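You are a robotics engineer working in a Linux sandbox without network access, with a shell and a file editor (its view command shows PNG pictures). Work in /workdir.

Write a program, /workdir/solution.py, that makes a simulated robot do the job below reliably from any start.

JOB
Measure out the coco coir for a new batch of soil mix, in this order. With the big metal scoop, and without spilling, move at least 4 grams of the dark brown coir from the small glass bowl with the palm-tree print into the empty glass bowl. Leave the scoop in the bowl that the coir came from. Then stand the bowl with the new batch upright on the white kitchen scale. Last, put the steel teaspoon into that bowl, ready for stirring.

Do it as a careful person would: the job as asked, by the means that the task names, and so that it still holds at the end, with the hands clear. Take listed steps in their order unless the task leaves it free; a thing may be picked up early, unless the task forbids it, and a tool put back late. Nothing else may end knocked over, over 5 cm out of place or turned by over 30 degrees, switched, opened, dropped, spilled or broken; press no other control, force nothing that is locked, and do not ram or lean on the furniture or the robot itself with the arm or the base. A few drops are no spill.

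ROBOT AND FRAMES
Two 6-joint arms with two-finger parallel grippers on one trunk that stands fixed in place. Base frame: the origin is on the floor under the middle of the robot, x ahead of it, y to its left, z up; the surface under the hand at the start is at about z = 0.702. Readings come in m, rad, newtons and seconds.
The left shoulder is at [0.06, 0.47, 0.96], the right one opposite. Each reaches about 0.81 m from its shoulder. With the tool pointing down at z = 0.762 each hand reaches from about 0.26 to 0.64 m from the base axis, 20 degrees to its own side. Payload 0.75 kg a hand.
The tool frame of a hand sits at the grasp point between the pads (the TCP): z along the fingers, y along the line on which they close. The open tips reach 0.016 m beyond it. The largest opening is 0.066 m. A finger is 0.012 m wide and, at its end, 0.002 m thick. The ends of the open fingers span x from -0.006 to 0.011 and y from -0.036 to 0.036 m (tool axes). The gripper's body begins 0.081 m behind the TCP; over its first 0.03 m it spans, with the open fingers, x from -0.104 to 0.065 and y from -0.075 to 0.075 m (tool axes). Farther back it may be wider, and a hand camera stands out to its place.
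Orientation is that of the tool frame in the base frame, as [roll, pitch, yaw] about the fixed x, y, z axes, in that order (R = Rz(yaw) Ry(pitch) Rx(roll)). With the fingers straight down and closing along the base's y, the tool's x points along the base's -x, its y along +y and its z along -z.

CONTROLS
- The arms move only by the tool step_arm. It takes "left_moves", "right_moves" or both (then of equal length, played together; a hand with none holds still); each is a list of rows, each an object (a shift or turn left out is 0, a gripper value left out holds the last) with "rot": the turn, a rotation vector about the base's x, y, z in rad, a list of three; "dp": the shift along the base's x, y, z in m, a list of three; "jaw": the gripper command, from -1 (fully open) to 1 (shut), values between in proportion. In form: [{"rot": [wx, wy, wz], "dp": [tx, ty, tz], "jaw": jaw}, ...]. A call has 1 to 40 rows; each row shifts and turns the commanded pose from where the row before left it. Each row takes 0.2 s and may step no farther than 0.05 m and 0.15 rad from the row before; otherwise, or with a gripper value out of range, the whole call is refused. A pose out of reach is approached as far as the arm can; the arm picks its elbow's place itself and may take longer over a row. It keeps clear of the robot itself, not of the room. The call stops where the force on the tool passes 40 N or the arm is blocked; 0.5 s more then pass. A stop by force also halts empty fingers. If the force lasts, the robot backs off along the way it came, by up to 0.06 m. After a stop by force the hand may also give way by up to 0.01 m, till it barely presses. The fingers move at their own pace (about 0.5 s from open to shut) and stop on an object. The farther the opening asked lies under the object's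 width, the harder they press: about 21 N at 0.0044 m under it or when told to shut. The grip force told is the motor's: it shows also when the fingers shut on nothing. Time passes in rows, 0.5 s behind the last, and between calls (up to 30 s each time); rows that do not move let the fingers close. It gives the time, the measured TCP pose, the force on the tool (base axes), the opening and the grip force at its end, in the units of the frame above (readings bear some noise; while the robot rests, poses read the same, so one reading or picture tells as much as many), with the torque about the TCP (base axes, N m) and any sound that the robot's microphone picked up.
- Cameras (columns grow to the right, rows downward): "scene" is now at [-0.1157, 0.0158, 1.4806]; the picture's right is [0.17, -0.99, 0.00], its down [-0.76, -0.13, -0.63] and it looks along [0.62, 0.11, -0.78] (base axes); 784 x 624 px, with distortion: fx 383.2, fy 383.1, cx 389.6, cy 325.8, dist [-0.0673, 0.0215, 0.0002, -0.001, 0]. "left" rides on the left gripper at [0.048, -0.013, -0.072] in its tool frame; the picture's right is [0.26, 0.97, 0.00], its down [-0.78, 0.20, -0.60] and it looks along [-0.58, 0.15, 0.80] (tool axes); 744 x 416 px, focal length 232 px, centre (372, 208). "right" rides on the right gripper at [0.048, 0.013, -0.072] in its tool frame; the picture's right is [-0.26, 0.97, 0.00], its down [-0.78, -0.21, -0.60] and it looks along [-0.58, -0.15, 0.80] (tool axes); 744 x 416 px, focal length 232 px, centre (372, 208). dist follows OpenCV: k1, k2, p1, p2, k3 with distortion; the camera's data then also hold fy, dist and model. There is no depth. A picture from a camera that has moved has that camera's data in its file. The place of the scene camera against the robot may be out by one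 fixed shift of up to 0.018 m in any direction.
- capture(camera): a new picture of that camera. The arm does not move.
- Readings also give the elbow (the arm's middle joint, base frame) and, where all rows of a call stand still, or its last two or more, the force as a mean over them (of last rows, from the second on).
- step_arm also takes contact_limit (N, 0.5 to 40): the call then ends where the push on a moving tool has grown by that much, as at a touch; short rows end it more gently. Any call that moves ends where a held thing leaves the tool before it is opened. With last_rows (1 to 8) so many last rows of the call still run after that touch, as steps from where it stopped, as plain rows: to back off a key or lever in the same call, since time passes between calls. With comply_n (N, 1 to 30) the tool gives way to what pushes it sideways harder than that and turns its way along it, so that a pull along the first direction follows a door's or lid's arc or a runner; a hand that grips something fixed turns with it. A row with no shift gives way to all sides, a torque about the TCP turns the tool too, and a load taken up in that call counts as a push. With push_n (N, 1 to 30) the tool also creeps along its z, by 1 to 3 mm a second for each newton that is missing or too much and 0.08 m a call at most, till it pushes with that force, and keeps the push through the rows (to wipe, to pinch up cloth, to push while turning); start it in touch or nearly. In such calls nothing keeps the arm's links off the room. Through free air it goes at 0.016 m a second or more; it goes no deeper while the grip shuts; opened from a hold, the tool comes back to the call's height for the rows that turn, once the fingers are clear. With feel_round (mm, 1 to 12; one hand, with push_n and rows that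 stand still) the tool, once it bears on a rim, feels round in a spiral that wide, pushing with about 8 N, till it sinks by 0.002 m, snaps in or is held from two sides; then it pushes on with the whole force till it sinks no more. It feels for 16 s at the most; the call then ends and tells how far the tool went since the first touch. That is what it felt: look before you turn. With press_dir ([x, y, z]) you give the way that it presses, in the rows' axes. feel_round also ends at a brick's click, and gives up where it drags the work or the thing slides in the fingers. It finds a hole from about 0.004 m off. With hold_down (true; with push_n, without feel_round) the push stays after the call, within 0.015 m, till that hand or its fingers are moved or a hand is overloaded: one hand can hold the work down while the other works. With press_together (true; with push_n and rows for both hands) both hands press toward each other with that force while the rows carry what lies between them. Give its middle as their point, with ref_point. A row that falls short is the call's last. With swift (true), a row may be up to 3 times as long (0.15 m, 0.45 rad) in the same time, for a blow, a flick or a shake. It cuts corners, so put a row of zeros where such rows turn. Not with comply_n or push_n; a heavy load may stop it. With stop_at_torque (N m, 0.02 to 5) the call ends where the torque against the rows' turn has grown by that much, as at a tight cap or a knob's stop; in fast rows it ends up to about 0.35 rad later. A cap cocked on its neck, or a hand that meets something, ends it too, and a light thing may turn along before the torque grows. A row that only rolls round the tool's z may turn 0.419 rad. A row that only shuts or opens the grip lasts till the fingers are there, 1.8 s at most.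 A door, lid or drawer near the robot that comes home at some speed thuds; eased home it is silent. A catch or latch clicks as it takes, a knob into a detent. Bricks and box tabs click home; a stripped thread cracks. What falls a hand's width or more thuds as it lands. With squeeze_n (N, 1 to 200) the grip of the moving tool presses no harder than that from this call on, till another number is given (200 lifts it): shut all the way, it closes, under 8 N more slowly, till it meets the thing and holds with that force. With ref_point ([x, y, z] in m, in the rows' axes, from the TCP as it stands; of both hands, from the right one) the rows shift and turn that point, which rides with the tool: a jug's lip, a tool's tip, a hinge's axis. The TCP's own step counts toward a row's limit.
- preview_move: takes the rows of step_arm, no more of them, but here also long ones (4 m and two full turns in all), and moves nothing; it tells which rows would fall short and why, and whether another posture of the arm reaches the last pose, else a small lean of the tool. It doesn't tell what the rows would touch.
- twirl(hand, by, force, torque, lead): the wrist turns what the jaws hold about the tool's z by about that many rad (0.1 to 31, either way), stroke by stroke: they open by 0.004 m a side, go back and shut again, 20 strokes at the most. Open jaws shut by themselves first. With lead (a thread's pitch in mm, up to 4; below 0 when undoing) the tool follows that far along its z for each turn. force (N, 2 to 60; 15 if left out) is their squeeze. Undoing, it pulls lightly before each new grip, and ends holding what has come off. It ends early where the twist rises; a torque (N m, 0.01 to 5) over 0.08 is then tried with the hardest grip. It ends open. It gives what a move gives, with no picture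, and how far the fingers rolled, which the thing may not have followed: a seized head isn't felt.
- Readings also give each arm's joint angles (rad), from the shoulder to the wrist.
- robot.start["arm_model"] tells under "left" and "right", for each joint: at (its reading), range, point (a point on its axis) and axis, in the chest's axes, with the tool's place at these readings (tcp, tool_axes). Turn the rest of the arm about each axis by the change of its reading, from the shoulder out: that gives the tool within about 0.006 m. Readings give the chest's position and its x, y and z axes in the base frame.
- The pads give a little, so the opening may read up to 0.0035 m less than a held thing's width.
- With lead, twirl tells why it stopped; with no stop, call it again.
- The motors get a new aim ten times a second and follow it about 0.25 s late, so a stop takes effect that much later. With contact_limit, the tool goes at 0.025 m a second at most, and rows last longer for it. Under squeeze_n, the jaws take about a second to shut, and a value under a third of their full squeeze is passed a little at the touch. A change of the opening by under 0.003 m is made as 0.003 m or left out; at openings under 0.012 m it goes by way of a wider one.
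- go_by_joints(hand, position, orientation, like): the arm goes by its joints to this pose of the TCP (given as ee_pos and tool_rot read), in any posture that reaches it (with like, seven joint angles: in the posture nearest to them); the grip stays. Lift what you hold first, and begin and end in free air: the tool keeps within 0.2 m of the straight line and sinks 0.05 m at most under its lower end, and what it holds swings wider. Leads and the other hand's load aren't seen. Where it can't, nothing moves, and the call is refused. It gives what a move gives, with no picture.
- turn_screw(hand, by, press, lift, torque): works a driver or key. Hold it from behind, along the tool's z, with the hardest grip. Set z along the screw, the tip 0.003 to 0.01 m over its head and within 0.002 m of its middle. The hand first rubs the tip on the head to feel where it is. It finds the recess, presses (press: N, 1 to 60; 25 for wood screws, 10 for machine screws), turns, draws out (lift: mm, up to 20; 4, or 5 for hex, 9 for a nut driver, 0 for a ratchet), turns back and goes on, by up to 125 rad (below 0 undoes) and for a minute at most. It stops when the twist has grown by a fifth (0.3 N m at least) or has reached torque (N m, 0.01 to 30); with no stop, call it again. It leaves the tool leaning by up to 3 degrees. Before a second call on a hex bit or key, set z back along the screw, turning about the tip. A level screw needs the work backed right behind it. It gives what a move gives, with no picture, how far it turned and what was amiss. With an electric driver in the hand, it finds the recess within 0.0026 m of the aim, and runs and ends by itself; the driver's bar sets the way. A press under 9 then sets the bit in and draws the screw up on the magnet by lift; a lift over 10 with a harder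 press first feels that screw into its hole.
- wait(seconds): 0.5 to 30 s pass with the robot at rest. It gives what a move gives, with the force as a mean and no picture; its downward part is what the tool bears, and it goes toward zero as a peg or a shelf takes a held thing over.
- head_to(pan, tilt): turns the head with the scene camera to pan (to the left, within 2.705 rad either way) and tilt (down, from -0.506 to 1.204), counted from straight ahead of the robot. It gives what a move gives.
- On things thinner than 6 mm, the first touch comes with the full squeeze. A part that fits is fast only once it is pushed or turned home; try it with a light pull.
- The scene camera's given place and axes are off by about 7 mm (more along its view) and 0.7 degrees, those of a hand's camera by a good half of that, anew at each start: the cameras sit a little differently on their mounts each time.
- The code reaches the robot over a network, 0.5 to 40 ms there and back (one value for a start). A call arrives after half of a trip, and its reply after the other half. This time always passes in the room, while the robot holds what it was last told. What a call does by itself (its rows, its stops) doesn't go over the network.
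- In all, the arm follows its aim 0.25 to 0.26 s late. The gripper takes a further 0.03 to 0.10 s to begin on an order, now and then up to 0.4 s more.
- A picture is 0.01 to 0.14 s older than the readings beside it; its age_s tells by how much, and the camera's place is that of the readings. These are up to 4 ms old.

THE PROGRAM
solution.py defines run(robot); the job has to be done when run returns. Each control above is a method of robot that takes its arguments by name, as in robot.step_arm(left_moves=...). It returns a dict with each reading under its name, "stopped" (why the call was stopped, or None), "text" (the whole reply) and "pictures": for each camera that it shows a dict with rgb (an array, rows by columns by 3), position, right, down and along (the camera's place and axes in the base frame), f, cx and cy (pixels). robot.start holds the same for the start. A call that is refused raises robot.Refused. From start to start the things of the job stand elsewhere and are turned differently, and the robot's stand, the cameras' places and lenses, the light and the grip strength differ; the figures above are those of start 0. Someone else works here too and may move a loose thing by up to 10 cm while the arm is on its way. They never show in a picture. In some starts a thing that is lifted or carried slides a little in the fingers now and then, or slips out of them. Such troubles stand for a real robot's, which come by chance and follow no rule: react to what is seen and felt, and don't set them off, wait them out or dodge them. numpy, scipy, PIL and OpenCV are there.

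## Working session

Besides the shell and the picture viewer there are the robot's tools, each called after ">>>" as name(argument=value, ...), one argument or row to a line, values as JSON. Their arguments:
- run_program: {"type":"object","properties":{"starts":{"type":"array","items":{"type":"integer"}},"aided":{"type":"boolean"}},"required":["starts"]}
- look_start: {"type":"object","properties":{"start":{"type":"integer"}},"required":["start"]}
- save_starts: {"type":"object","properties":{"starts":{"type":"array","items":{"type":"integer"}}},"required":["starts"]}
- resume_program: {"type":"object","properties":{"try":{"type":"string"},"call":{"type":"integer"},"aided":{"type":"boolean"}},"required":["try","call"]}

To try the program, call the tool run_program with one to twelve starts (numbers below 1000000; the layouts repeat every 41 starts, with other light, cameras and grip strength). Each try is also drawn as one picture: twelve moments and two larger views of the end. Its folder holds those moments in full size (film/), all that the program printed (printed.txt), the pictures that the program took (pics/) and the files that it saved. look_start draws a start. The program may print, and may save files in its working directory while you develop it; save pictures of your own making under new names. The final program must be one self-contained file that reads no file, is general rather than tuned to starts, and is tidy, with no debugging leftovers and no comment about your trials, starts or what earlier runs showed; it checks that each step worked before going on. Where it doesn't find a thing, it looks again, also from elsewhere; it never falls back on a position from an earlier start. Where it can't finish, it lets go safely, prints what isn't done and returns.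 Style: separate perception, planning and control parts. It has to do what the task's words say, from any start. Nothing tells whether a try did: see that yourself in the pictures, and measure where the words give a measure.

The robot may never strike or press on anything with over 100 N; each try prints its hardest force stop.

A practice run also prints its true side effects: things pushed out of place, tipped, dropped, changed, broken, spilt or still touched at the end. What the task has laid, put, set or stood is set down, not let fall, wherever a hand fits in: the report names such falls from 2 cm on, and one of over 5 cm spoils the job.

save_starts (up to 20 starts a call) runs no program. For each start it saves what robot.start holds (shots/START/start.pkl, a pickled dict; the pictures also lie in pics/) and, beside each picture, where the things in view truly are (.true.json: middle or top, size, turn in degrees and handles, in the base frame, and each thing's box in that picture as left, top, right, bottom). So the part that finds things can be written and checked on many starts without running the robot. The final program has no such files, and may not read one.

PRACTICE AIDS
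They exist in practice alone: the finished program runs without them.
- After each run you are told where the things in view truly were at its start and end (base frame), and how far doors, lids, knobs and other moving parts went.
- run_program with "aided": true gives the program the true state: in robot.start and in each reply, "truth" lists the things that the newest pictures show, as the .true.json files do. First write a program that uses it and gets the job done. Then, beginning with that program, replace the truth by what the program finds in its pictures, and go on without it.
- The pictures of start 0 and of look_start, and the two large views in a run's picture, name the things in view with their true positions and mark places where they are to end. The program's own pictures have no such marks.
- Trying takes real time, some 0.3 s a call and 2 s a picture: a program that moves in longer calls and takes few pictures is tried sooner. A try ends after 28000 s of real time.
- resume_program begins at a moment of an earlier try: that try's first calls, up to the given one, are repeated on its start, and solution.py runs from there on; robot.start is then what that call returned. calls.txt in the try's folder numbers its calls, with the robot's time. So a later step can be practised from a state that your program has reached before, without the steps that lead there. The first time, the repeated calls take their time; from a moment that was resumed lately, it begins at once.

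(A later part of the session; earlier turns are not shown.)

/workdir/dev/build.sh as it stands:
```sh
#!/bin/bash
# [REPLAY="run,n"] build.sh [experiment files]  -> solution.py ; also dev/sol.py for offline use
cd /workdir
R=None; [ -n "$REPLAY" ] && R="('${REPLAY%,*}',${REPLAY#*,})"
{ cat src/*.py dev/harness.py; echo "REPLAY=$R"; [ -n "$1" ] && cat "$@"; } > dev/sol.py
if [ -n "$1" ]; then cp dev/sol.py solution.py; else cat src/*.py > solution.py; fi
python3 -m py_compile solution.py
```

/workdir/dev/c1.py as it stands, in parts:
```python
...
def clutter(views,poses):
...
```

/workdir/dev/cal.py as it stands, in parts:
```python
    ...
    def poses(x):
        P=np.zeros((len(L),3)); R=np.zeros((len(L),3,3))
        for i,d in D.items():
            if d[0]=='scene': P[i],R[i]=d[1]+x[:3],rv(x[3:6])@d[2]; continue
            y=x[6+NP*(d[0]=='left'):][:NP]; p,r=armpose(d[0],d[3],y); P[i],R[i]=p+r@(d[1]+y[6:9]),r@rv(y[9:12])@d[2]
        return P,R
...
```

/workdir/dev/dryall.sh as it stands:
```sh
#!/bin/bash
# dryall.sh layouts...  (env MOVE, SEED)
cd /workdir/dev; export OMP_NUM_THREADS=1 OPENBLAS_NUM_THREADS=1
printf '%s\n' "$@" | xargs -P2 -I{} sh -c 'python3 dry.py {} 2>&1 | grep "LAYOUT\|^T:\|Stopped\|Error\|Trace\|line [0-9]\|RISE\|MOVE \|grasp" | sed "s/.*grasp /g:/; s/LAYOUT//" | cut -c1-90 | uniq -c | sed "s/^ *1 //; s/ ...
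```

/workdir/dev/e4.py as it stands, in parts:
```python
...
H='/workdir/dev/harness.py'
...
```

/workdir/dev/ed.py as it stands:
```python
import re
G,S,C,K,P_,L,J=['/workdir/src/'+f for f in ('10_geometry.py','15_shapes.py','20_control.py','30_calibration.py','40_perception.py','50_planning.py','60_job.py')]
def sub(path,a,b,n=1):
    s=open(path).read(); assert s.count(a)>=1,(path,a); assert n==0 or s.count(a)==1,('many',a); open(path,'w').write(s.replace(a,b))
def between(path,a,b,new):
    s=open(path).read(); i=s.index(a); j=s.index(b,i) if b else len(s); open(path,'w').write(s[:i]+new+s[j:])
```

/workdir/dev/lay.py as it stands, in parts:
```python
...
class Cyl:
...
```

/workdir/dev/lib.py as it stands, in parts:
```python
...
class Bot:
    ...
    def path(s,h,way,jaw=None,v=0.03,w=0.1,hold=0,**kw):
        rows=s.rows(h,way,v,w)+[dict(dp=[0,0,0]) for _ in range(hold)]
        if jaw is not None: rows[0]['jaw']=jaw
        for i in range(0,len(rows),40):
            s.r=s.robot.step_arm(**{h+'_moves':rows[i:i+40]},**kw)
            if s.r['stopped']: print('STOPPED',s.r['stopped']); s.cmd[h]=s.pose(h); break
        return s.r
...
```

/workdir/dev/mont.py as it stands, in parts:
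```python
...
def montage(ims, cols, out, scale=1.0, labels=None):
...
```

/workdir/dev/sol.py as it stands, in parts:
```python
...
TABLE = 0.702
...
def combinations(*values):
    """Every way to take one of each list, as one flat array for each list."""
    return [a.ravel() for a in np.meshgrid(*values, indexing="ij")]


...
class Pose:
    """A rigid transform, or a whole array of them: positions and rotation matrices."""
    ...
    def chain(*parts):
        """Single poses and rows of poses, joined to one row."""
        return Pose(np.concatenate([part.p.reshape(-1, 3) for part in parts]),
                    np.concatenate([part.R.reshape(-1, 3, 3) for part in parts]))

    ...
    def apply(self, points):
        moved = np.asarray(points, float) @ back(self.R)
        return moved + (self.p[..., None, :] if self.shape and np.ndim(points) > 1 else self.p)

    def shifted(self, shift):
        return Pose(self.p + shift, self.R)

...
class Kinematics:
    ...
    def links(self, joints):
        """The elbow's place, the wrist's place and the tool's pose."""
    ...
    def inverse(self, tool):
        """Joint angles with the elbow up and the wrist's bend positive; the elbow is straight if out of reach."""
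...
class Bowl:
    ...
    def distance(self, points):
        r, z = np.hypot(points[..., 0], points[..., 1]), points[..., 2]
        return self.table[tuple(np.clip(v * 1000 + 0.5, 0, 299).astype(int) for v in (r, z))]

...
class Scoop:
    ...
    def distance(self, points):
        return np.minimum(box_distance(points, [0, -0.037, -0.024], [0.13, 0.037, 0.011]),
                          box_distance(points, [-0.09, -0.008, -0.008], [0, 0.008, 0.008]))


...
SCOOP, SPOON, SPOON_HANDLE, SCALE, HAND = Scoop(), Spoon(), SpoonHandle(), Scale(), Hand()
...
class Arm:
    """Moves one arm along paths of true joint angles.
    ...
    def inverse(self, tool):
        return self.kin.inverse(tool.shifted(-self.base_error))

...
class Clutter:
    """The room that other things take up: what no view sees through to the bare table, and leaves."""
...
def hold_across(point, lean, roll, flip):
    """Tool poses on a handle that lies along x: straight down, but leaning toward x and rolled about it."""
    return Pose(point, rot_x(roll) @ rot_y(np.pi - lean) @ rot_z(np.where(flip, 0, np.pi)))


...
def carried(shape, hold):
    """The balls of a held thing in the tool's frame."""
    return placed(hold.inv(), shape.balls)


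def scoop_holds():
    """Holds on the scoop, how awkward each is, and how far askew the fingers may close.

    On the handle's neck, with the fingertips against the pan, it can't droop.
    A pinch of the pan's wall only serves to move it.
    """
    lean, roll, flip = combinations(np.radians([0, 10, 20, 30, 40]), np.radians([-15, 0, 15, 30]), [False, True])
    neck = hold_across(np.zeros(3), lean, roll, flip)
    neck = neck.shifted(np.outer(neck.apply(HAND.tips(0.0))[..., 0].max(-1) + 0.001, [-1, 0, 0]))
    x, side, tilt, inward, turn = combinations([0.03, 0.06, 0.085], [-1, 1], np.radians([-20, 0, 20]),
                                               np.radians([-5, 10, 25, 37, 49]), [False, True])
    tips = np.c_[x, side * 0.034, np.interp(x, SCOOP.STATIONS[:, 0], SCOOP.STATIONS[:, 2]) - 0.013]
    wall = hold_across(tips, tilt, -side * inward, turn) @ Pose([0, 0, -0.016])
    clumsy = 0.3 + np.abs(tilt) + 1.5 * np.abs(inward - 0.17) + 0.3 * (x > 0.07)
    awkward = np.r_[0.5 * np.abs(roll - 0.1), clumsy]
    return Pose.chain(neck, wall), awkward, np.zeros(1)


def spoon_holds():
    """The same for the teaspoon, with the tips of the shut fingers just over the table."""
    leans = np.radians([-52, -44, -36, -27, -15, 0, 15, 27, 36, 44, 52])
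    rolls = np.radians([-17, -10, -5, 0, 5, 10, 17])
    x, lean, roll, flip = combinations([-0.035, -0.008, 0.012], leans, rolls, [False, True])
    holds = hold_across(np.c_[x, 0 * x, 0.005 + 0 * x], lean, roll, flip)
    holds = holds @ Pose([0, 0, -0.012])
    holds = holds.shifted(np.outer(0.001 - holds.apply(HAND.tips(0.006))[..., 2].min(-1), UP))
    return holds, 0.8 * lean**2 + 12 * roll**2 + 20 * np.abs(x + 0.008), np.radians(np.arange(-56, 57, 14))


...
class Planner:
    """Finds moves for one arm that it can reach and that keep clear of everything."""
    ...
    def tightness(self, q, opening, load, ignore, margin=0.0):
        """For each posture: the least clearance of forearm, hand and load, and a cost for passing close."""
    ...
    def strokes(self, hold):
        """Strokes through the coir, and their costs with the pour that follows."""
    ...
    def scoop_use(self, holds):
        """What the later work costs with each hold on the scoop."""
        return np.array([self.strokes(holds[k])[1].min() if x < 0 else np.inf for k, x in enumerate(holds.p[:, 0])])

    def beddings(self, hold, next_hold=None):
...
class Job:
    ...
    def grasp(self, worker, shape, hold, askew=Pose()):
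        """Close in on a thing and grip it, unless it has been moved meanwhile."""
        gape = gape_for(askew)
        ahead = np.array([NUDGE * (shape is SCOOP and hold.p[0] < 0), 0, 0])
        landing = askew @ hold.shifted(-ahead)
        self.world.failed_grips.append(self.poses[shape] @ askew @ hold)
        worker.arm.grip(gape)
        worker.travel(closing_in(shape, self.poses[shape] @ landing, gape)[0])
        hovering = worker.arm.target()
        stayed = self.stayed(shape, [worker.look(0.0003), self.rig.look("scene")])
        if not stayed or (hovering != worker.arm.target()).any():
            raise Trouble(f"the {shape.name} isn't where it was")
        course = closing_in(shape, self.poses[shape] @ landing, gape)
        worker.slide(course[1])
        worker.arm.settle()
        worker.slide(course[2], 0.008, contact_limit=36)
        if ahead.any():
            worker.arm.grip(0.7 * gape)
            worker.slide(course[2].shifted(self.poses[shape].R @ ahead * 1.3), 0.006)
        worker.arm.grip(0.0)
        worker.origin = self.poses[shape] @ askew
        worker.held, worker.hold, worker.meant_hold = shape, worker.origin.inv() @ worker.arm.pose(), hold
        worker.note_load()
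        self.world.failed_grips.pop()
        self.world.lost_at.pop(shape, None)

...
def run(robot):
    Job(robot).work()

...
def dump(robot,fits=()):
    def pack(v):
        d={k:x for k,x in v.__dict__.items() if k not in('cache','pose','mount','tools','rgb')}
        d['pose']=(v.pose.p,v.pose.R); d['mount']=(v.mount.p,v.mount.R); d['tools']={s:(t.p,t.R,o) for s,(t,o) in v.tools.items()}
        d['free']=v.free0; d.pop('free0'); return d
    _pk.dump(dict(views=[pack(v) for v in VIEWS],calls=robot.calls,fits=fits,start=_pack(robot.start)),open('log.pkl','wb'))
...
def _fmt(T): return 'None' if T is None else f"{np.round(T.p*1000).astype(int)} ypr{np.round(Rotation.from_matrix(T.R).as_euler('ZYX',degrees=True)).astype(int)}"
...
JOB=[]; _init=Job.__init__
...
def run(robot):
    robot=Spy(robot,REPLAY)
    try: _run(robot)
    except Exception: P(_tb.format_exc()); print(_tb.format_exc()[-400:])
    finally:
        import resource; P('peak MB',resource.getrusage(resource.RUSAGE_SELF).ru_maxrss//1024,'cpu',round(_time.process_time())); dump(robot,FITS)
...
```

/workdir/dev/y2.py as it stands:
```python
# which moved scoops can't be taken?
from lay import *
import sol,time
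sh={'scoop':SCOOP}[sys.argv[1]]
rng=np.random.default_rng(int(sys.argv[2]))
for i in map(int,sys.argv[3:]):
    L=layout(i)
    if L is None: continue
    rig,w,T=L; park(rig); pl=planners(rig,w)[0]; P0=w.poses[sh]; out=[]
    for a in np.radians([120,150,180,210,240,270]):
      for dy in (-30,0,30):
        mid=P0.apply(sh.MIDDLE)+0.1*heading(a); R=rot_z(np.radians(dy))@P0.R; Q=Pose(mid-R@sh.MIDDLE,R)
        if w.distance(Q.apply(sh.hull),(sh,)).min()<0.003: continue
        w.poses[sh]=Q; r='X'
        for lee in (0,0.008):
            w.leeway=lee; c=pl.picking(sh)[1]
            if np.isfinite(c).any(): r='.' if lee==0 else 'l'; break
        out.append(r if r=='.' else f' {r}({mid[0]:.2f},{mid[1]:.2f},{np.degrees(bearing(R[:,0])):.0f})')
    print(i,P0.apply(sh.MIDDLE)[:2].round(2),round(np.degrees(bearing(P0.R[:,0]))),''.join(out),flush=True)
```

```bash
cd /workdir; python3 - <<'E'
import sys; sys.path.insert(0,'dev')
from ed import *
between(L,"def scoop_holds():","def spoon_holds():",'''def scoop_holds():
    """Holds on the scoop, how awkward each is, and how far askew the fingers may close.

    On the handle's neck, with the fingertips against the pan, it can't droop.
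    A pinch of the pan's wall or of the handle's end only serves to move it.
    """
    lean, roll, flip = combinations(np.radians([0, 10, 20, 30, 40]), np.radians([-15, 0, 15, 30]), [False, True])
    neck = hold_across(np.zeros(3), lean, roll, flip)
    neck = neck.shifted(np.outer(neck.apply(HAND.tips(0.0))[..., 0].max(-1) + 0.001, [-1, 0, 0]))
    awkward = [0.5 * np.abs(roll - 0.1)]
    x, side, lean, inward, flip = combinations([0.03, 0.06, 0.085], [-1, 1], np.radians([-20, 0, 20]),
                                               np.radians([-5, 10, 25, 37, 49]), [False, True])
    tips = np.c_[x, side * 0.034, np.interp(x, SCOOP.STATIONS[:, 0], SCOOP.STATIONS[:, 2]) - 0.013]
    wall = hold_across(tips, lean, -side * inward, flip) @ Pose([0, 0, -0.016])
    awkward.append(0.3 + np.abs(lean) + 1.5 * np.abs(inward - 0.17) + 0.3 * (x > 0.07))
    lean, roll, flip = combinations(np.radians([0, 20, 40]), np.radians([-40, -20, 0, 20, 40]), [False, True])
    end = hold_across([-0.072, 0, 0], lean, roll, flip) @ Pose([0, 0, -0.008])
    awkward.append(1.2 + np.abs(roll))
    return Pose.chain(neck, wall, end), np.concatenate(awkward), np.zeros(1)


def on_neck(hold):
    return -0.04 < hold.p[0] < 0


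''')
sub(L,"""        return np.array([self.strokes(holds[k])[1].min() if x < 0 else np.inf for k, x in enumerate(holds.p[:, 0])])
""","""        return np.array([self.strokes(hold)[1].min() if on_neck(hold) else np.inf for hold in holds])
""")
sub(J,"(shape is SCOOP and hold.p[0] < 0)","(shape is SCOOP and on_neck(hold))")
E
dev/build.sh dev/truth.py dev/trace.py; cd dev; export OMP_NUM_THREADS=1 OPENBLAS_NUM_THREADS=1; time (python3 y2.py scoop 0 $(seq 0 20) > /tmp/a.txt & python3 y2.py scoop 0 $(seq 21 40) > /tmp/b.txt; wait); cat /tmp/a.txt /tmp/b.txt | grep "X\|l"; cat trace.py truth.py
```

```text
5 [ 0.24 -0.21] 56 ..... l(0.15,-0.16,86).. X(0.13,-0.21,86).. l(0.15,-0.26,86)......
8 [ 0.27 -0.29] 99 .... l(0.18,-0.24,99).............
9 [ 0.25 -0.14] -88 ... l(0.16,-0.09,-118).. l(0.15,-0.14,-118) l(0.15,-0.14,-88)..........
16 [ 0.25 -0.2 ] 20 ...... l(0.15,-0.20,-10)...........
19 [ 0.24 -0.23] -135 ..... X(0.15,-0.18,-105).. X(0.14,-0.23,-105).. X(0.15,-0.28,-105)......
23 [ 0.26 -0.18] -113 ....... l(0.16,-0.18,-113)..........
24 [ 0.26 -0.16] -103 ....... l(0.16,-0.16,-103)..........
26 [ 0.24 -0.28] 86 ..... l(0.15,-0.23,116). X(0.14,-0.28,86) X(0.14,-0.28,116).. l(0.15,-0.33,116)......
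33 [ 0.25 -0.18] 33 ...... l(0.15,-0.18,3)...........
34 [ 0.24 -0.13] -38 ..... l(0.16,-0.08,-8).. X(0.14,-0.13,-8).........
37 [ 0.24 -0.26] 126 ... l(0.16,-0.21,96).. X(0.14,-0.26,96).. l(0.16,-0.31,96)........
39 [ 0.26 -0.19] 0 ....... l(0.16,-0.19,0)..........
40 [ 0.23 -0.26] 58 .. l(0.18,-0.17,88). l(0.15,-0.21,58) X(0.15,-0.21,88). l(0.13,-0.26,58) X(0.13,-0.26,88).. X(0.15,-0.31,88)......
# logging around the job
def _fmt(T): return 'None' if T is None else f"{np.round(T.p*1000).astype(int)} ypr{np.round(Rotation.from_matrix(T.R).as_euler('ZYX',degrees=True)).astype(int)}"
def _traced(cls,name,after=None):
    f=getattr(cls,name)
    def g(self,*a,**k):
        rob=self.rig.robot; sh=[x.name for x in a if hasattr(x,'name')]
        P(f"[{rob.n} v{len(VIEWS)} t{self.rig.reading['clock']:.0f}]",name,*sh)
        r=f(self,*a,**k)
        if after: after(self,r,*a)
        return r
    setattr(cls,name,g)
def _held(job,r,w,*a):
    t=job.rig.robot.truth.get(NAMES[w.held]); P('   held',w.held.name,'open',round(w.arm.opening(),4),'F',np.round(w.arm.read('contact_force'),0),'hold',_fmt(w.hold),(t['centre'],t['tilt']) if t else '')
for _n in ('survey','inspect','take','move_load','fill','leave_scoop','weigh','add_spoon'): _traced(Job,_n)
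_traced(Job,'grams_in_batch',lambda job,r:(P('   grams',r),print(f'g={r:.1f}',end=' ')))
_attempt=Job.attempt
def _att(s,a):
    r=_attempt(s,a)
    if isinstance(r,Exception): P('   TROUBLE',s.rig.robot.n,r); print('T:',s.rig.robot.n,str(r)[:70])
    return r
Job.attempt=_att
_traced(Job,'grasp',lambda job,r,w,sh,hold,*a:P('   ->',w.arm.side,'open',w.arm.opening(),'planned',_fmt(hold),'err',(w.hold.p-hold.p)*1000)); _traced(Job,'check_hold',_held); _traced(Worker,'release')
FITS=[]; _refine=refine; _last=[]
def refine(*a,**k):
    r=_refine(*a,**k); _last.append(r); return r
def _logged(name):
    f=globals()[name]
    def g(shape,*a):
        _last.clear(); views=a[-1]; before=a[0].get(shape) if isinstance(a[0],dict) else a[0]; t0=_time.process_time()
        args=[{s.name:(T.p,T.R) for s,T in x.items()} if isinstance(x,dict) else (x.p,x.R) for x in a[:-1]]
        r=f(shape,*a); ids=[VIEWS.index(v) for v in views]
        FITS.append((name,shape.name,args,ids,None if r is None else (r.p,r.R)))
        own=[e for p,e in _last if r is not None and np.linalg.norm(p.p-r.p)<1e-9]; far=[e for p,e in _last if len(e) and (r is None or np.linalg.norm(p.apply(shape.MIDDLE)-r.apply(shape.MIDDLE))>0.03)]
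        ev=lambda es:(lambda e:f'{e.mean():.2f}/{len(e)}')(max(es,key=lambda e:(e-0.15).sum())) if es else '-'
        mv='' if r is None or before is None else f"moved {np.round((r.apply(shape.MIDDLE)-before.apply(shape.MIDDLE))*1000).astype(int)} {np.degrees(before.gap(r)[1]):.0f}deg"
        P(f'   #{len(FITS)-1} {name} {shape.name} v{ids[0]}-{ids[-1]} {_fmt(r)} ev {ev(own)} other {ev(far)} {mv} {_time.process_time()-t0:.1f}s')
        return r
    globals()[name]=g
for _n in ('find','locate','in_hand'): _logged(_n)
_take0=Spy._take
def _take(s,r):
    for t in r.get('truth') or []:
        o=s.truth.get(t['name'])
        if o and 'centre' in t and 'button' not in t['name'] and 'tumbler' not in t['name'] and (np.abs(np.array(o['centre'])-t['centre']).max()>0.003 or o.get('tilt')!=t.get('tilt')) and not any(w.held and NAMES[w.held]==t['name'] for w in (JOB[0].workers if JOB else [])):
            P('   MOVED',s.n+1,t['name'],o['centre'],o['yaw'],'->',t['centre'],t['yaw'],'tilt',t['tilt'])
    _take0(s,r)
Spy._take=_take
JOB=[]; _init=Job.__init__
def _job_init(s,robot): _init(s,robot); JOB[:]=[s]
Job.__init__=_job_init
_run=run
def run(robot):
    robot=Spy(robot,REPLAY)
    try: _run(robot)
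    except Exception: P(_tb.format_exc()); print(_tb.format_exc()[-400:])
    finally:
        import resource; P('peak MB',resource.getrusage(resource.RUSAGE_SELF).ru_maxrss//1024,'cpu',round(_time.process_time())); dump(robot,FITS)
def _read_scale(job):
    w=job.left; S=job.poses[SCALE]; pts=S.apply([[-0.1,-0.03,0.018],[-0.07,0.05,0.018],[-0.1,0.05,0.018],[-0.07,-0.03,0.018]])
    try:
        w.travel(w.plan.view(pts,0.2,toward=S.R[:,0]*0.9-UP)[1]); v=w.look()
    except Trouble: return
    a,b=np.meshgrid(np.arange(0.1,-0.12,-0.0007),np.arange(0.09,-0.09,-0.0007),indexing='ij')
    cv2.imwrite('display.png',v.sample(v.rgb,S.apply(np.stack([a,b,0*a+0.018],-1)))[...,::-1])
_weigh=Job.weigh
def _weigh2(job):
    r=_weigh(job)
    if r is True: _read_scale(job)
    return r
Job.weigh=_weigh2
# truth in place of perception
NAMES={SCOOP:'flour scoop',SPOON:'teaspoon',SCALE:'kitchen scale',COIR_BOWL:'small palm-print bowl',BATCH_BOWL:'medium palm-print bowl'}
def true_pose(shape,T,guess=None):
    t=T[NAMES[shape]]; c=np.array(t['centre']); yaw=np.radians(t['yaw'])
    if shape is SCOOP:
        if t['tilt']<4: return Pose(np.r_[c[:2],c[2]+0.001],rot_z(yaw+np.pi))@Pose([-0.02,0,0],rot_x(np.radians(-10.2)))
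        d=unit(c-t['handles'][0]); R=rot_z(bearing(d))@rot_y(-np.arcsin(d[2])+0.06)
        return Pose(c,R)@Pose([-0.02,0,0.001])
    if shape is SPOON and t['tilt']>10 and t.get('handles'):
        d=unit(c-t['handles'][0]); return Pose(c,rot_z(bearing(d))@rot_y(-np.arcsin(d[2])))@Pose([0,0,-0.007])
    if shape is SPOON: return Pose(c-UP*0.007,rot_z(yaw))
    if shape is SCALE: return Pose(np.r_[c[:2],TABLE],rot_z(yaw+np.pi/2))
    return Pose(np.r_[c[:2],t['foot_top_z'][0]],np.eye(3) if guess is None else rot_z(bearing(guess.R[:,0])))
real	0m8.868s
user	0m16.768s
sys	0m0.281s
```

```bash
cd /workdir; time dev/dryall.sh $(seq 0 40)
```

```text
Still running in the background as job /tmp/bash_jobs.1000/a019df937914 (pid 15684).
```

>>> run_program(
  starts=[418],
)

```text
start 418: the program ran to its end; ended at 846 s after 422 calls; force stops 0; side effects: small pot was pushed out of place; picture: runs/048_start418/film.png
truly, at the start (base frame, m): flour scoop middle [0.27, -0.291, 0.723], turned -81.0 degrees; small palm-print bowl middle [0.41, -0.17, 0.738], turned -90.0 degrees; medium palm-print bowl middle [0.32, 0.0, 0.742], turned -90.0 degrees; kitchen scale pan top [0.288, 0.19, 0.72], turned -90.0 degrees; teaspoon middle [0.493, 0.012, 0.709], turned -23.0 degrees; small nursery pot middle [0.445, -0.37, 0.744], turned -90.0 degrees; potted climbing plant middle [0.64, -0.32, 0.815], turned -90.0 degrees; kitchen scale tare button middle [0.184, 0.135, 0.721], slid to -0.0 (shut 0.0, open 0.002); kitchen scale middle [0.27, 0.19, 0.711], turned -90.0 degrees
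truly, at the end (base frame, m): flour scoop middle [0.397, -0.22, 0.79], turned -105.0 degrees; small palm-print bowl middle [0.41, -0.17, 0.738], turned -90.0 degrees; medium palm-print bowl middle [0.286, 0.189, 0.76], turned -89.0 degrees; kitchen scale pan top [0.288, 0.19, 0.72], turned -90.0 degrees; teaspoon middle [0.275, 0.206, 0.763], turned -40.0 degrees; plain glass tumbler middle [0.465, 0.375, 0.745], turned -20.0 degrees; small nursery pot middle [0.5, -0.361, 0.744], turned -86.0 degrees; wooden spoon middle [0.2, -0.65, 0.71], turned -90.0 degrees; measuring jug middle [0.45, -0.8, 0.774], turned -70.0 degrees; potted climbing plant middle [0.641, -0.319, 0.815], turned -89.0 degrees; palm-print tumbler middle [0.59, 0.385, 0.745], turned 0.0 degrees
truly, parts that move: kitchen scale tare button slides from 0 (shut) to 2 (open) mm: -0 at the start, -0 to -0 on the way, -0 at the end
g=4.6 g=4.5 g=7.6
```

```bash
cd /workdir; cat /tmp/bash_jobs.1000/a019df937914/stdout | cut -c1-200; grep -v "^   #" runs/048_start418/out.txt | cut -c1-220 | head -70
```

```text
0|2 g:scoop|RISE [0.   0.   0.11]|g:batch bowl|g:teaspoon|RISE [0.   0.04 0.11]|
1|g:scoop|RISE [0.   0.   0.11]|g:batch bowl|2 g:teaspoon|RISE [0.   0.   0.11]|
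2|g:scoop|RISE [0.   0.   0.11]|g:batch bowl|g:teaspoon|RISE [0.   0.   0.11]|
3|g:scoop|RISE [0.   0.   0.11]|g:batch bowl|2 g:teaspoon|RISE [0.   0.   0.11]|
4|g:scoop|RISE [0.   0.   0.11]|g:batch bowl|g:teaspoon|RISE [0.   0.04 0.11]|
5|2 g:scoop|RISE [0.   0.   0.11]|g:batch bowl|g:teaspoon|RISE [0.   0.04 0.11]|
6|g:scoop|RISE [0.   0.   0.11]|g:batch bowl|g:teaspoon|RISE [0.   0.   0.11]|
7|g:scoop|RISE [0.   0.   0.11]|g:batch bowl|2 g:teaspoon|RISE [0.   0.   0.11]|
8|g:scoop|RISE [0.   0.   0.11]|g:batch bowl|g:teaspoon|RISE [0.   0.   0.11]|
9|g:scoop|RISE [0.   0.   0.11]|g:batch bowl|g:teaspoon|RISE [0.   0.   0.11]|
11|g:scoop|RISE [0.03 0.   0.11]|g:batch bowl|g:teaspoon|RISE [0.   0.   0.11]|
10|g:scoop|RISE [0.   0.   0.11]|g:batch bowl|g:teaspoon|RISE [0.   0.   0.11]|T: 284 the teaspoon can't be picked up where it lies|T: 291 the teaspoon can't be picked up where it lies|T: 298 the teas
12|2 g:scoop|RISE [0.   0.   0.11]|g:batch bowl|g:teaspoon|RISE [0.   0.04 0.11]|
13|g:scoop|RISE [0.   0.   0.11]|g:batch bowl|g:teaspoon|RISE [0.   0.   0.11]|
15|g:scoop|RISE [0.   0.   0.11]|g:batch bowl|2 g:teaspoon|RISE [0.   0.   0.11]|
14|2 g:scoop|RISE [0.   0.   0.11]|g:batch bowl|2 g:teaspoon|RISE [0.   0.   0.11]|
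17|g:scoop|RISE [0.   0.   0.11]|g:batch bowl|2 g:teaspoon|RISE [0.   0.   0.11]|
18|g:scoop|RISE [ 0.09 -0.04  0.11]|g:scoop|RISE [0.   0.   0.11]|g:batch bowl|g:teaspoon|RISE [0.   0.   0.11]|
16|2 g:scoop|RISE [0.   0.   0.11]|g:batch bowl|g:teaspoon|RISE [0.   0.04 0.11]|T: 310 the teaspoon can't be picked up where it lies|T: 317 the teaspoon can't be picked up where it lies|T: 324 the te
19|g:scoop|RISE [0.06 0.   0.11]|g:batch bowl|2 g:teaspoon|RISE [0.   0.   0.11]|
20|2 g:scoop|RISE [0.   0.   0.11]|g:batch bowl|g:teaspoon|RISE [0.   0.   0.11]|
21|g:scoop|RISE [0.06 0.   0.11]|g:batch bowl|g:teaspoon|RISE [0.   0.   0.11]|
22|2 g:scoop|RISE [0.   0.   0.11]|g:batch bowl|g:teaspoon|RISE [0.   0.04 0.11]|
23|g:scoop|RISE [0.   0.   0.11]|g:batch bowl|g:teaspoon|RISE [0.   0.   0.11]|
24|2 g:scoop|RISE [0.   0.   0.11]|g:batch bowl|g:teaspoon|RISE [0.   0.   0.11]|
25|g:scoop|RISE [0.   0.   0.11]|g:batch bowl|2 g:teaspoon|RISE [0.   0.   0.11]|
27|g:scoop|RISE [0.   0.   0.11]|g:batch bowl|2 g:teaspoon|RISE [0.   0.   0.11]|
26|2 g:scoop|RISE [0.   0.   0.11]|g:batch bowl|2 g:teaspoon|RISE [0.   0.   0.11]|
28|2 g:scoop|RISE [0.   0.   0.11]|g:batch bowl|2 g:teaspoon|RISE [0.   0.   0.11]|
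29|2 g:scoop|RISE [0.   0.   0.11]|g:batch bowl|g:teaspoon|RISE [0.   0.04 0.11]|
30|2 g:scoop|RISE [0.   0.   0.11]|g:batch bowl|g:teaspoon|RISE [0.   0.   0.11]|
31|2 g:scoop|RISE [0.   0.   0.11]|g:batch bowl|g:teaspoon|RISE [0.   0.   0.11]|
32|2 g:scoop|RISE [0.   0.   0.11]|g:batch bowl|g:teaspoon|RISE [0.   0.   0.11]|
33|2 g:scoop|RISE [0.   0.   0.11]|g:batch bowl|g:teaspoon|RISE [0.   0.   0.11]|T: 304 the teaspoon can't be picked up where it lies|T: 311 the teaspoon can't be picked up where it lies|T: 320 the te
34|2 g:scoop|RISE [0.   0.   0.11]|g:batch bowl|g:teaspoon|RISE [0.   0.   0.11]|
35|g:scoop|RISE [0.   0.   0.11]|g:batch bowl|2 g:teaspoon|RISE [0.   0.   0.11]|
36|2 g:scoop|RISE [0.   0.   0.11]|g:batch bowl|g:teaspoon|RISE [0.   0.   0.11]|
37|g:scoop|RISE [0.03 0.   0.11]|g:batch bowl|g:teaspoon|RISE [0.   0.   0.11]|
38|2 g:scoop|RISE [0.   0.   0.11]|g:batch bowl|2 g:teaspoon|RISE [0.   0.   0.11]|
39|2 g:scoop|RISE [0.   0.   0.11]|g:batch bowl|g:teaspoon|RISE [0.   0.04 0.11]|
40|2 g:scoop|RISE [0.   0.   0.11]|g:batch bowl|2 g:teaspoon|RISE [0.   0.   0.11]|
[0 v0 t0] survey
[54 v17 t88] fill
[54 v17 t88] inspect scoop
[61 v20 t119] take scoop
[61 v20 t119] grasp scoop
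   -> right open 0.0166 planned [-14   0   0] ypr[172  29 163] err [ 3.705 -0.995  0.907]
[73 v22 t142] move_load
[73 v22 t142] check_hold coir bowl
   held scoop open 0.0166 F [ 5.  1. -7.] hold [-14  -2  -1] ypr[171  31 160] 
[85 v26 t172] check_hold coir bowl
   held scoop open 0.0166 F [-3. -1.  3.] hold [-13  -1  -1] ypr[170  32 158] 
[100 v30 t208] check_hold batch bowl
   held scoop open 0.016 F [ 4.  2. -9.] hold [-14  -1   0] ypr[173  34 165] 
[111 v34 t228] check_hold batch bowl
   held scoop open 0.0158 F [-2. -3.  3.] hold [-14  -2  -2] ypr[172  35 165] 
[127 v38 t270] check_hold batch bowl
   held scoop open 0.0158 F [-2. -0.  2.] hold [-14  -2  -2] ypr[171  36 164] 
[138 v42 t295] fill
[138 v42 t295] grams_in_batch
   grams 4.60405
[142 v44 t299] move_load
[142 v44 t299] check_hold coir bowl
   held scoop open 0.0156 F [-2. -0.  2.] hold [-15  -2  -2] ypr[171  36 163] 
[153 v48 t316] check_hold coir bowl
   held scoop open 0.0156 F [-2.  0.  4.] hold [-16  -2  -2] ypr[171  37 163] 
[168 v52 t351] check_hold batch bowl
   held scoop open 0.0156 F [  5.   1. -10.] hold [-15  -2  -1] ypr[170  36 164] 
[179 v56 t372] check_hold batch bowl
   held scoop open 0.0156 F [-3. -3.  2.] hold [-15  -2  -3] ypr[171  37 165] 
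[195 v60 t412] check_hold batch bowl
   held scoop open 0.0148 F [-2. -1.  2.] hold [-17   0  -4] ypr[176  41 172] 
[206 v64 t434] fill
[206 v64 t434] grams_in_batch
   grams 4.5451999999999995
[210 v66 t439] move_load
[210 v66 t439] check_hold coir bowl
   held scoop open 0.0148 F [-1.  0.  3.] hold [-18   1  -4] ypr[175  42 172] 
[221 v70 t456] check_hold coir bowl
   held scoop open 0.0148 F [-1.  1.  4.] hold [-18   2  -3] ypr[175  43 171] 
[236 v74 t491] check_hold batch bowl
   held scoop open 0.0144 F [  4.   0. -11.] hold [-16   2  -3] ypr[177  55 174] 
[247 v78 t512] check_hold batch bowl
   held scoop open 0.0144 F [-3. -1.  4.] hold [-16   0  -6] ypr[179  56 177] 
[263 v82 t549] check_hold batch bowl
   held scoop open 0.0106 F [-1. -1.  4.] hold [-19   1 -12] ypr[173  65 173] 
[275 v86 t582] fill
[275 v86 t582] grams_in_batch
   grams 7.6384
[279 v88 t586] leave_scoop
[279 v88 t586] check_hold coir bowl
   held scoop open 0.0106 F [ 5.  1. -6.] hold [-20   0 -12] ypr[173  67 173] 
[290 v92 t603] check_hold coir bowl
   held scoop open 0.0106 F [-3.  1.  2.] hold [-20   0 -12] ypr[172  67 172] 
[303 v96 t630] release
[305 v96 t633] leave_scoop
[305 v96 t633] inspect scoop
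[313 v99 t646] weigh
[313 v99 t646] inspect batch bowl
[320 v102 t654] grasp batch bowl
   -> left open 0.0038 planned [40 70 67] ypr[ 150    0 -168] err [-2.664 -1.493  0.016]
[332 v104 t677] check_hold scale
   held batch bowl open 0.0032 F [ 1. -1. -9.] hold [37 69 70] ypr[ 149    1 -161] 
[343 v108 t699] check_hold scale
   held batch bowl open 0.0032 F [ 6. -2. -9.] hold [37 68 70] ypr[ 149    2 -162] 
[356 v112 t722] release
[358 v112 t724] weigh
[358 v112 t724] inspect batch bowl
[369 v116 t738] add_spoon
[369 v116 t738] inspect teaspoon
[376 v119 t750] take teaspoon
```

View /workdir/runs/048_start418/film.png

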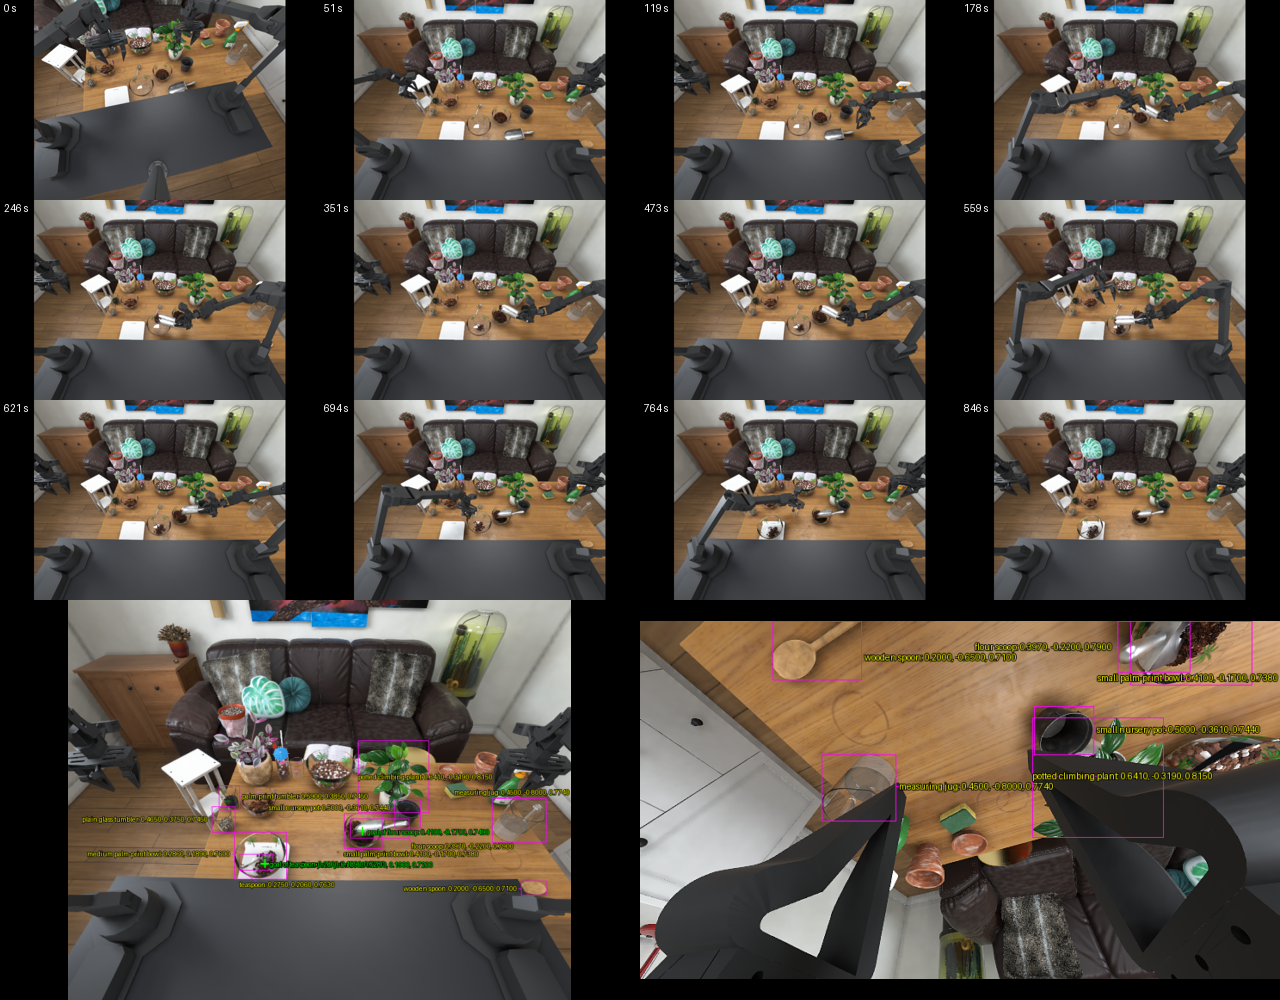

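```bash
cd /workdir; python3 - <<'E'
import sys,cv2,glob; sys.path.insert(0,'dev')
from mont import montage
fs=sorted(glob.glob('runs/048_start418/pics/*scene.png'))
fs=[f for f in fs if 50<int(f.split('/')[-1][:3])<325]
montage([cv2.imread(f)[250:450,380:620] for f in fs],6,'view/a.png',1.25,[f.split('/')[-1][:3] for f in fs])
E
grep -n "class Clutter" -A48 src/40_perception.py
```

```text
364:class Clutter:
365-    """The room that other things take up: what no view sees through to the bare table, and leaves."""
366-
367-    GRID, HEIGHTS = Grid(0.2, 0.84, -0.62, 0.48, 0.01), np.arange(0.015, 0.32, 0.01)
368-
369-    def __init__(self, poses, views):
370-        points = np.stack([self.GRID.points(TABLE + height) for height in self.HEIGHTS], 2)
371-        taken, bare, green = np.zeros((3,) + points.shape[:-1])
372-        for view in views:
373-            known = sum(view.silhouette(pose.apply(np.r_[shape.hull, shape.outline(UP)[0]]))
374-                        for shape, pose in poses.items())
375-            seen, wood = view.shows(points), view.sample(self.wood(view), points) > 0.5
376-            bare += seen & wood
377-            taken += seen & ~wood & (view.sample(known, points) < 0.5)
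378-            green += seen & (view.sample(channel(view, "leaf"), points) > 0.2)
379-        standing = np.logical_and.accumulate((taken >= 2) & (taken >= 3 * bare), 2)
380-        leaves = (green >= 4) & (green > 0.6 * taken) & (bare == 0)
381-        solid = ndimage.binary_opening(standing | leaves, np.ones((2, 2, 1)))
382-        # Glass stands higher than what it holds.
383-        solid |= solid[..., 2:3] & (self.HEIGHTS < 0.08)
384-        self.clearance = np.ones(solid.shape)
385-        if solid.any():
386-            self.clearance = ndimage.distance_transform_edt(~solid) * self.GRID.cell
387-
388-    @staticmethod
389-    def wood(view):
390-        red, green, blue = cv2.split(np.log(cv2.GaussianBlur(view.rgb.astype(np.float32), (0, 0), 1.0) + 2))
391-        rough = cv2.GaussianBlur(np.abs(red - cv2.GaussianBlur(red, (0, 0), 3)), (0, 0), 1.5)
392-        brown = (np.abs(red - green - 0.375) < 0.275) & (green - blue > 0.18) & (red > np.log(40))
393-        return (brown & (rough < 0.05)).astype(np.float32)
394-
395-    def distance(self, points):
396-        cells = (points - [*self.GRID.origin, TABLE + self.HEIGHTS[0]]) / self.GRID.cell
397-        index = np.clip(np.round(cells), 0, np.array(self.clearance.shape) - 1).astype(int)
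398-        beyond = np.linalg.norm(cells - index, axis=-1) * self.GRID.cell
399-        return np.hypot(self.clearance[tuple(np.moveaxis(index, -1, 0))], beyond) - 0.007
```

View /workdir/view/a.png

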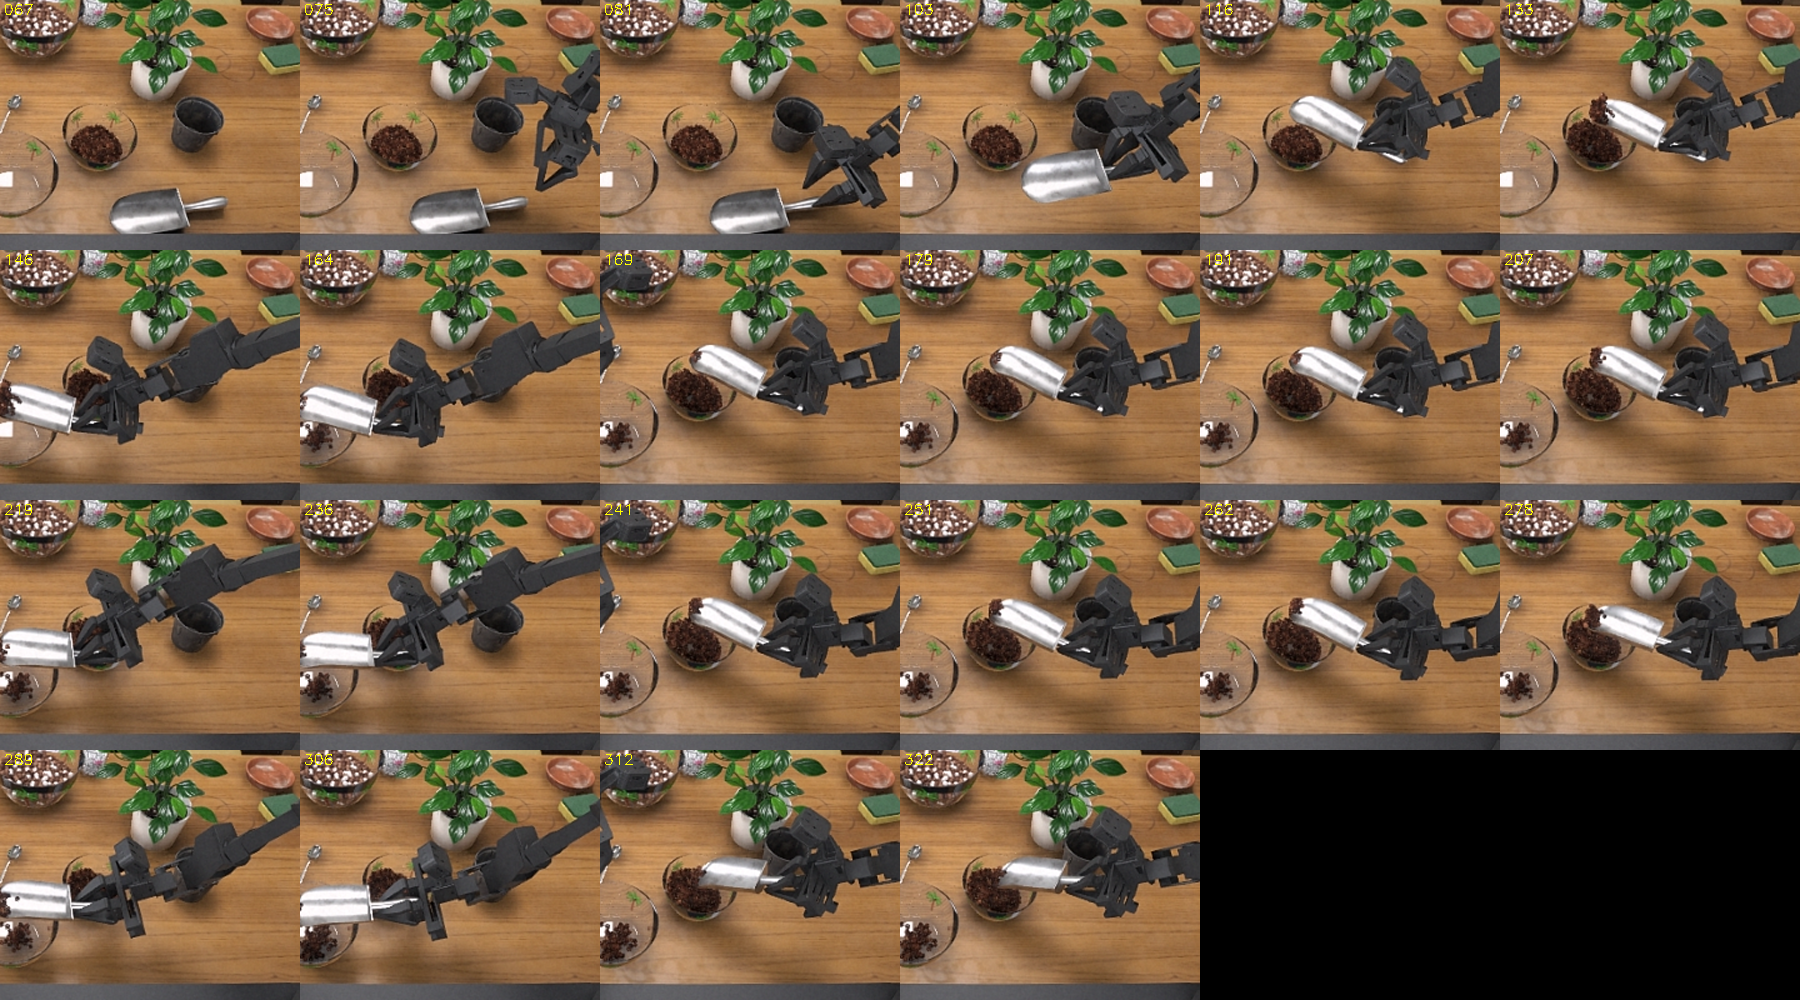

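```bash
cd /workdir/dev; cat rp.py; cat > y3.py <<'E'
import sys; sys.path.insert(0,'/workdir/dev')
import sol
from lay import *
sol.dump=lambda *a:None
sol.REPLAY=('048_start418',305)
pot=Cyl(0.048,0.085); PP=np.array([0.445,-0.37,TABLE])
f0=sol.Arm.follow
def follow(s,path,**k):
    path=np.array(path)
    if s.side=='right' and sol.JOB and s.rig.robot.n>60:
        w=sol.JOB[0].world; el,wr,tool=s.kin.links(path); pts=tool.apply(HAND.BODY[:,:3]); d=pot.distance(pts-PP)-HAND.BODY[:,3]; c=w.clutter.distance(pts)-HAND.BODY[:,3]
        i,j=np.unravel_index(d.argmin(),d.shape)
        if d.min()<0.04: print('>>',s.rig.robot.n,len(path),'pot',round(d.min(),3),'at',i,HAND.BODY[j],pts[i,j],'clutter',round(c.min(),3),round(c[i,j],3))
    return f0(s,path,**k)
sol.Arm.follow=follow
sol.P=lambda *a:None
try: sol.run(None)
except EndOfLog as e: print(e)
job=sol.JOB[0]; w=job.world
pickle.dump((w.clutter.clearance,{s.name:(T.p,T.R) for s,T in w.poses.items()},(job.right.hold.p,job.right.hold.R),job.right.arm.offsets),open('/tmp/y3.pkl','wb'))
g=Clutter.GRID; solid=w.clutter.clearance==0; H=np.where(solid.any(2),(solid*Clutter.HEIGHTS).max(2),0)
print((H[19:32,18:32]*100).round().astype(int))
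E
export OMP_NUM_THREADS=1 OPENBLAS_NUM_THREADS=1; time python3 y3.py
```

```text
import sys; sys.path.insert(0,'/workdir/dev')
from sol import *; import sol
def replay(run,n,quiet=True):
    if quiet: sol.P=lambda *a:None
    spy=Spy(None,(run,n)); job=Job(spy)
    try: job.work()
    except EndOfLog as e: print(e)
    return job
>> 66 3 pot 0.035 at 2 [ 0.023 -0.058 -0.1    0.022] [ 0.356 -0.407  0.817] clutter 0.033 0.033
>> 68 4 pot 0.027 at 3 [ 0.023 -0.058 -0.1    0.022] [ 0.352 -0.395  0.795] clutter 0.026 0.032
>> 70 2 pot 0.026 at 1 [ 0.023 -0.058 -0.1    0.022] [ 0.351 -0.383  0.795] clutter 0.031 0.031
>> 72 13 pot 0.027 at 0 [ 0.023 -0.058 -0.1    0.022] [ 0.351 -0.383  0.802] clutter 0.031 0.031
g=4.6 g=4.5 >> 273 75 pot -0.02 at 31 [ 0.045  0.    -0.088  0.026] [ 0.408 -0.384  0.793] clutter -0.029 -0.027
g=7.6 end of log
[[ 0  0  0  0  0  0  0  0  0  0  0  0  0  0]
 [ 0  0  0  0  0  0  0  0  0  0  0  0  0  0]
 [ 0  0  0  0  0  2 10 11 11 12 12  0  0  0]
 [ 0  0  0  0 10 11 11 11 12 12 12 12  0  0]
 [ 0  0  8 10 11 11 11 11 12 12 12 12  0  0]
 [ 0  8  8 10 11 12 12 12 12 12 12 12  0  0]
 [ 8  8  8 10 11 12 12 12 12 12 12 12  0  0]
 [ 8  8  8 10 10 11 12 12 12 12 12 12  0  0]
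 [ 8  8  8  8 10 11 11 11 12 12 12  0  0  0]
 [ 8  8  8  8 10 10 10 11 11 11 10  0  0  0]
 [ 8  8  8  8  8  8  8 10 10  0  0  0  0  0]
 [ 8  8  8  8  0  0  0  0  0  0  0  0  0  0]
 [ 8  8  8  2  0  0  0  0  0  0  0  0  0  0]]
real	0m53.323s
user	0m51.961s
sys	0m1.304s
```

```bash
cd /workdir/dev; cat > y4.py <<'E'
import sys; sys.path.insert(0,'/workdir/dev')
import sol
from lay import *
sol.dump=lambda *a:None
sol.REPLAY=('048_start418',305)
j0=sol.Planner.joining
class Done(BaseException): pass
def joining(s,ways,cost,hold):
    r=j0(s,ways,cost,hold)
    if s.arm.rig.robot.n>=270:
        w=s.world
        pickle.dump(dict(clear=w.clutter.clearance,poses={k.name:(T.p,T.R) for k,T in w.poses.items()},hold=(hold.p,hold.R),offsets=s.arm.offsets,base=s.arm.base_error,ways=(ways.p,ways.R),cost=cost),open('/tmp/y4.pkl','wb'))
        print(cost.round(2))
        for T in r[0]:
            q=s.arm.inverse(T@hold); cl,co=s.tightness(q,0.018,carried(SCOOP,hold),(SCOOP,s.other))
            print(sol._fmt(T),T.apply(SCOOP.LOAD),q.round(2),round(float(cl),3),round(float(co),2))
        raise Done
    return r
sol.Planner.joining=joining
sol.P=lambda *a:None
try: sol.run(None)
except (EndOfLog,Done) as e: print(e)
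E
export OMP_NUM_THREADS=1 OPENBLAS_NUM_THREADS=1; time python3 y4.py
```

```text
g=4.6 g=4.5 [ inf  inf  inf  inf  inf  inf  inf  inf  inf  inf  inf  inf  inf  inf  inf  inf  inf 4.18 5.18 5.56 6.75  inf  inf  inf  inf  inf  inf  inf  inf  inf  inf  inf 2.56 1.95 1.57 1.83 2.06 2.46  inf
  inf 2.2  2.46 4.31 5.24 6.92 9.54  inf  inf]
[320 -99 829] ypr[92  0 -2] [0.316 0.006 0.825] [ 0.56  0.57  2.21  1.91  1.   -2.74] 0.017 0.23
[ 343 -146  882] ypr[90  0  0] [ 0.343 -0.041  0.877] [ 0.41  0.38  2.26  1.69  1.01 -2.53] 0.073 0.0
[ 365 -188  882] ypr[90  0  0] [ 0.365 -0.083  0.877] [ 0.26  0.39  2.23  1.55  1.08 -2.5 ] 0.078 0.0
[ 387 -230  882] ypr[90  0  0] [ 0.387 -0.125  0.877] [ 0.12  0.42  2.18  1.41  1.16 -2.48] 0.081 0.24
[ 409 -271  828] ypr[ 90 -10   0] [ 0.409 -0.167  0.842] [-0.03  0.73  2.04  1.43  1.35 -2.71] 0.038 3.11
[ 436 -268  828] ypr[105 -10   0] [ 0.409 -0.167  0.842] [ 0.    0.85  1.69  1.2   1.51 -2.52] 0.038 3.11
[ 435 -264  860] ypr[105  23   0] [ 0.411 -0.172  0.815] [ 0.13  0.49  1.79  0.82  1.17 -2.11] 0.044 0.98
[ 409 -268  860] ypr[90 23  0] [ 0.409 -0.173  0.815] [ 0.13  0.33  2.08  0.99  0.94 -2.1 ] 0.044 0.0
[ 383 -264  859] ypr[75 22  0] [ 0.408 -0.172  0.815] [ 0.18  0.18  2.33  1.24  0.72 -2.1 ] 0.044 0.0
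[ 359 -254  859] ypr[60 22  0] [ 0.406 -0.172  0.815] [ 0.34  0.05  2.53  1.64  0.48 -2.17] 0.044 0.0

real	0m54.388s
user	0m53.319s
sys	0m0.976s
```

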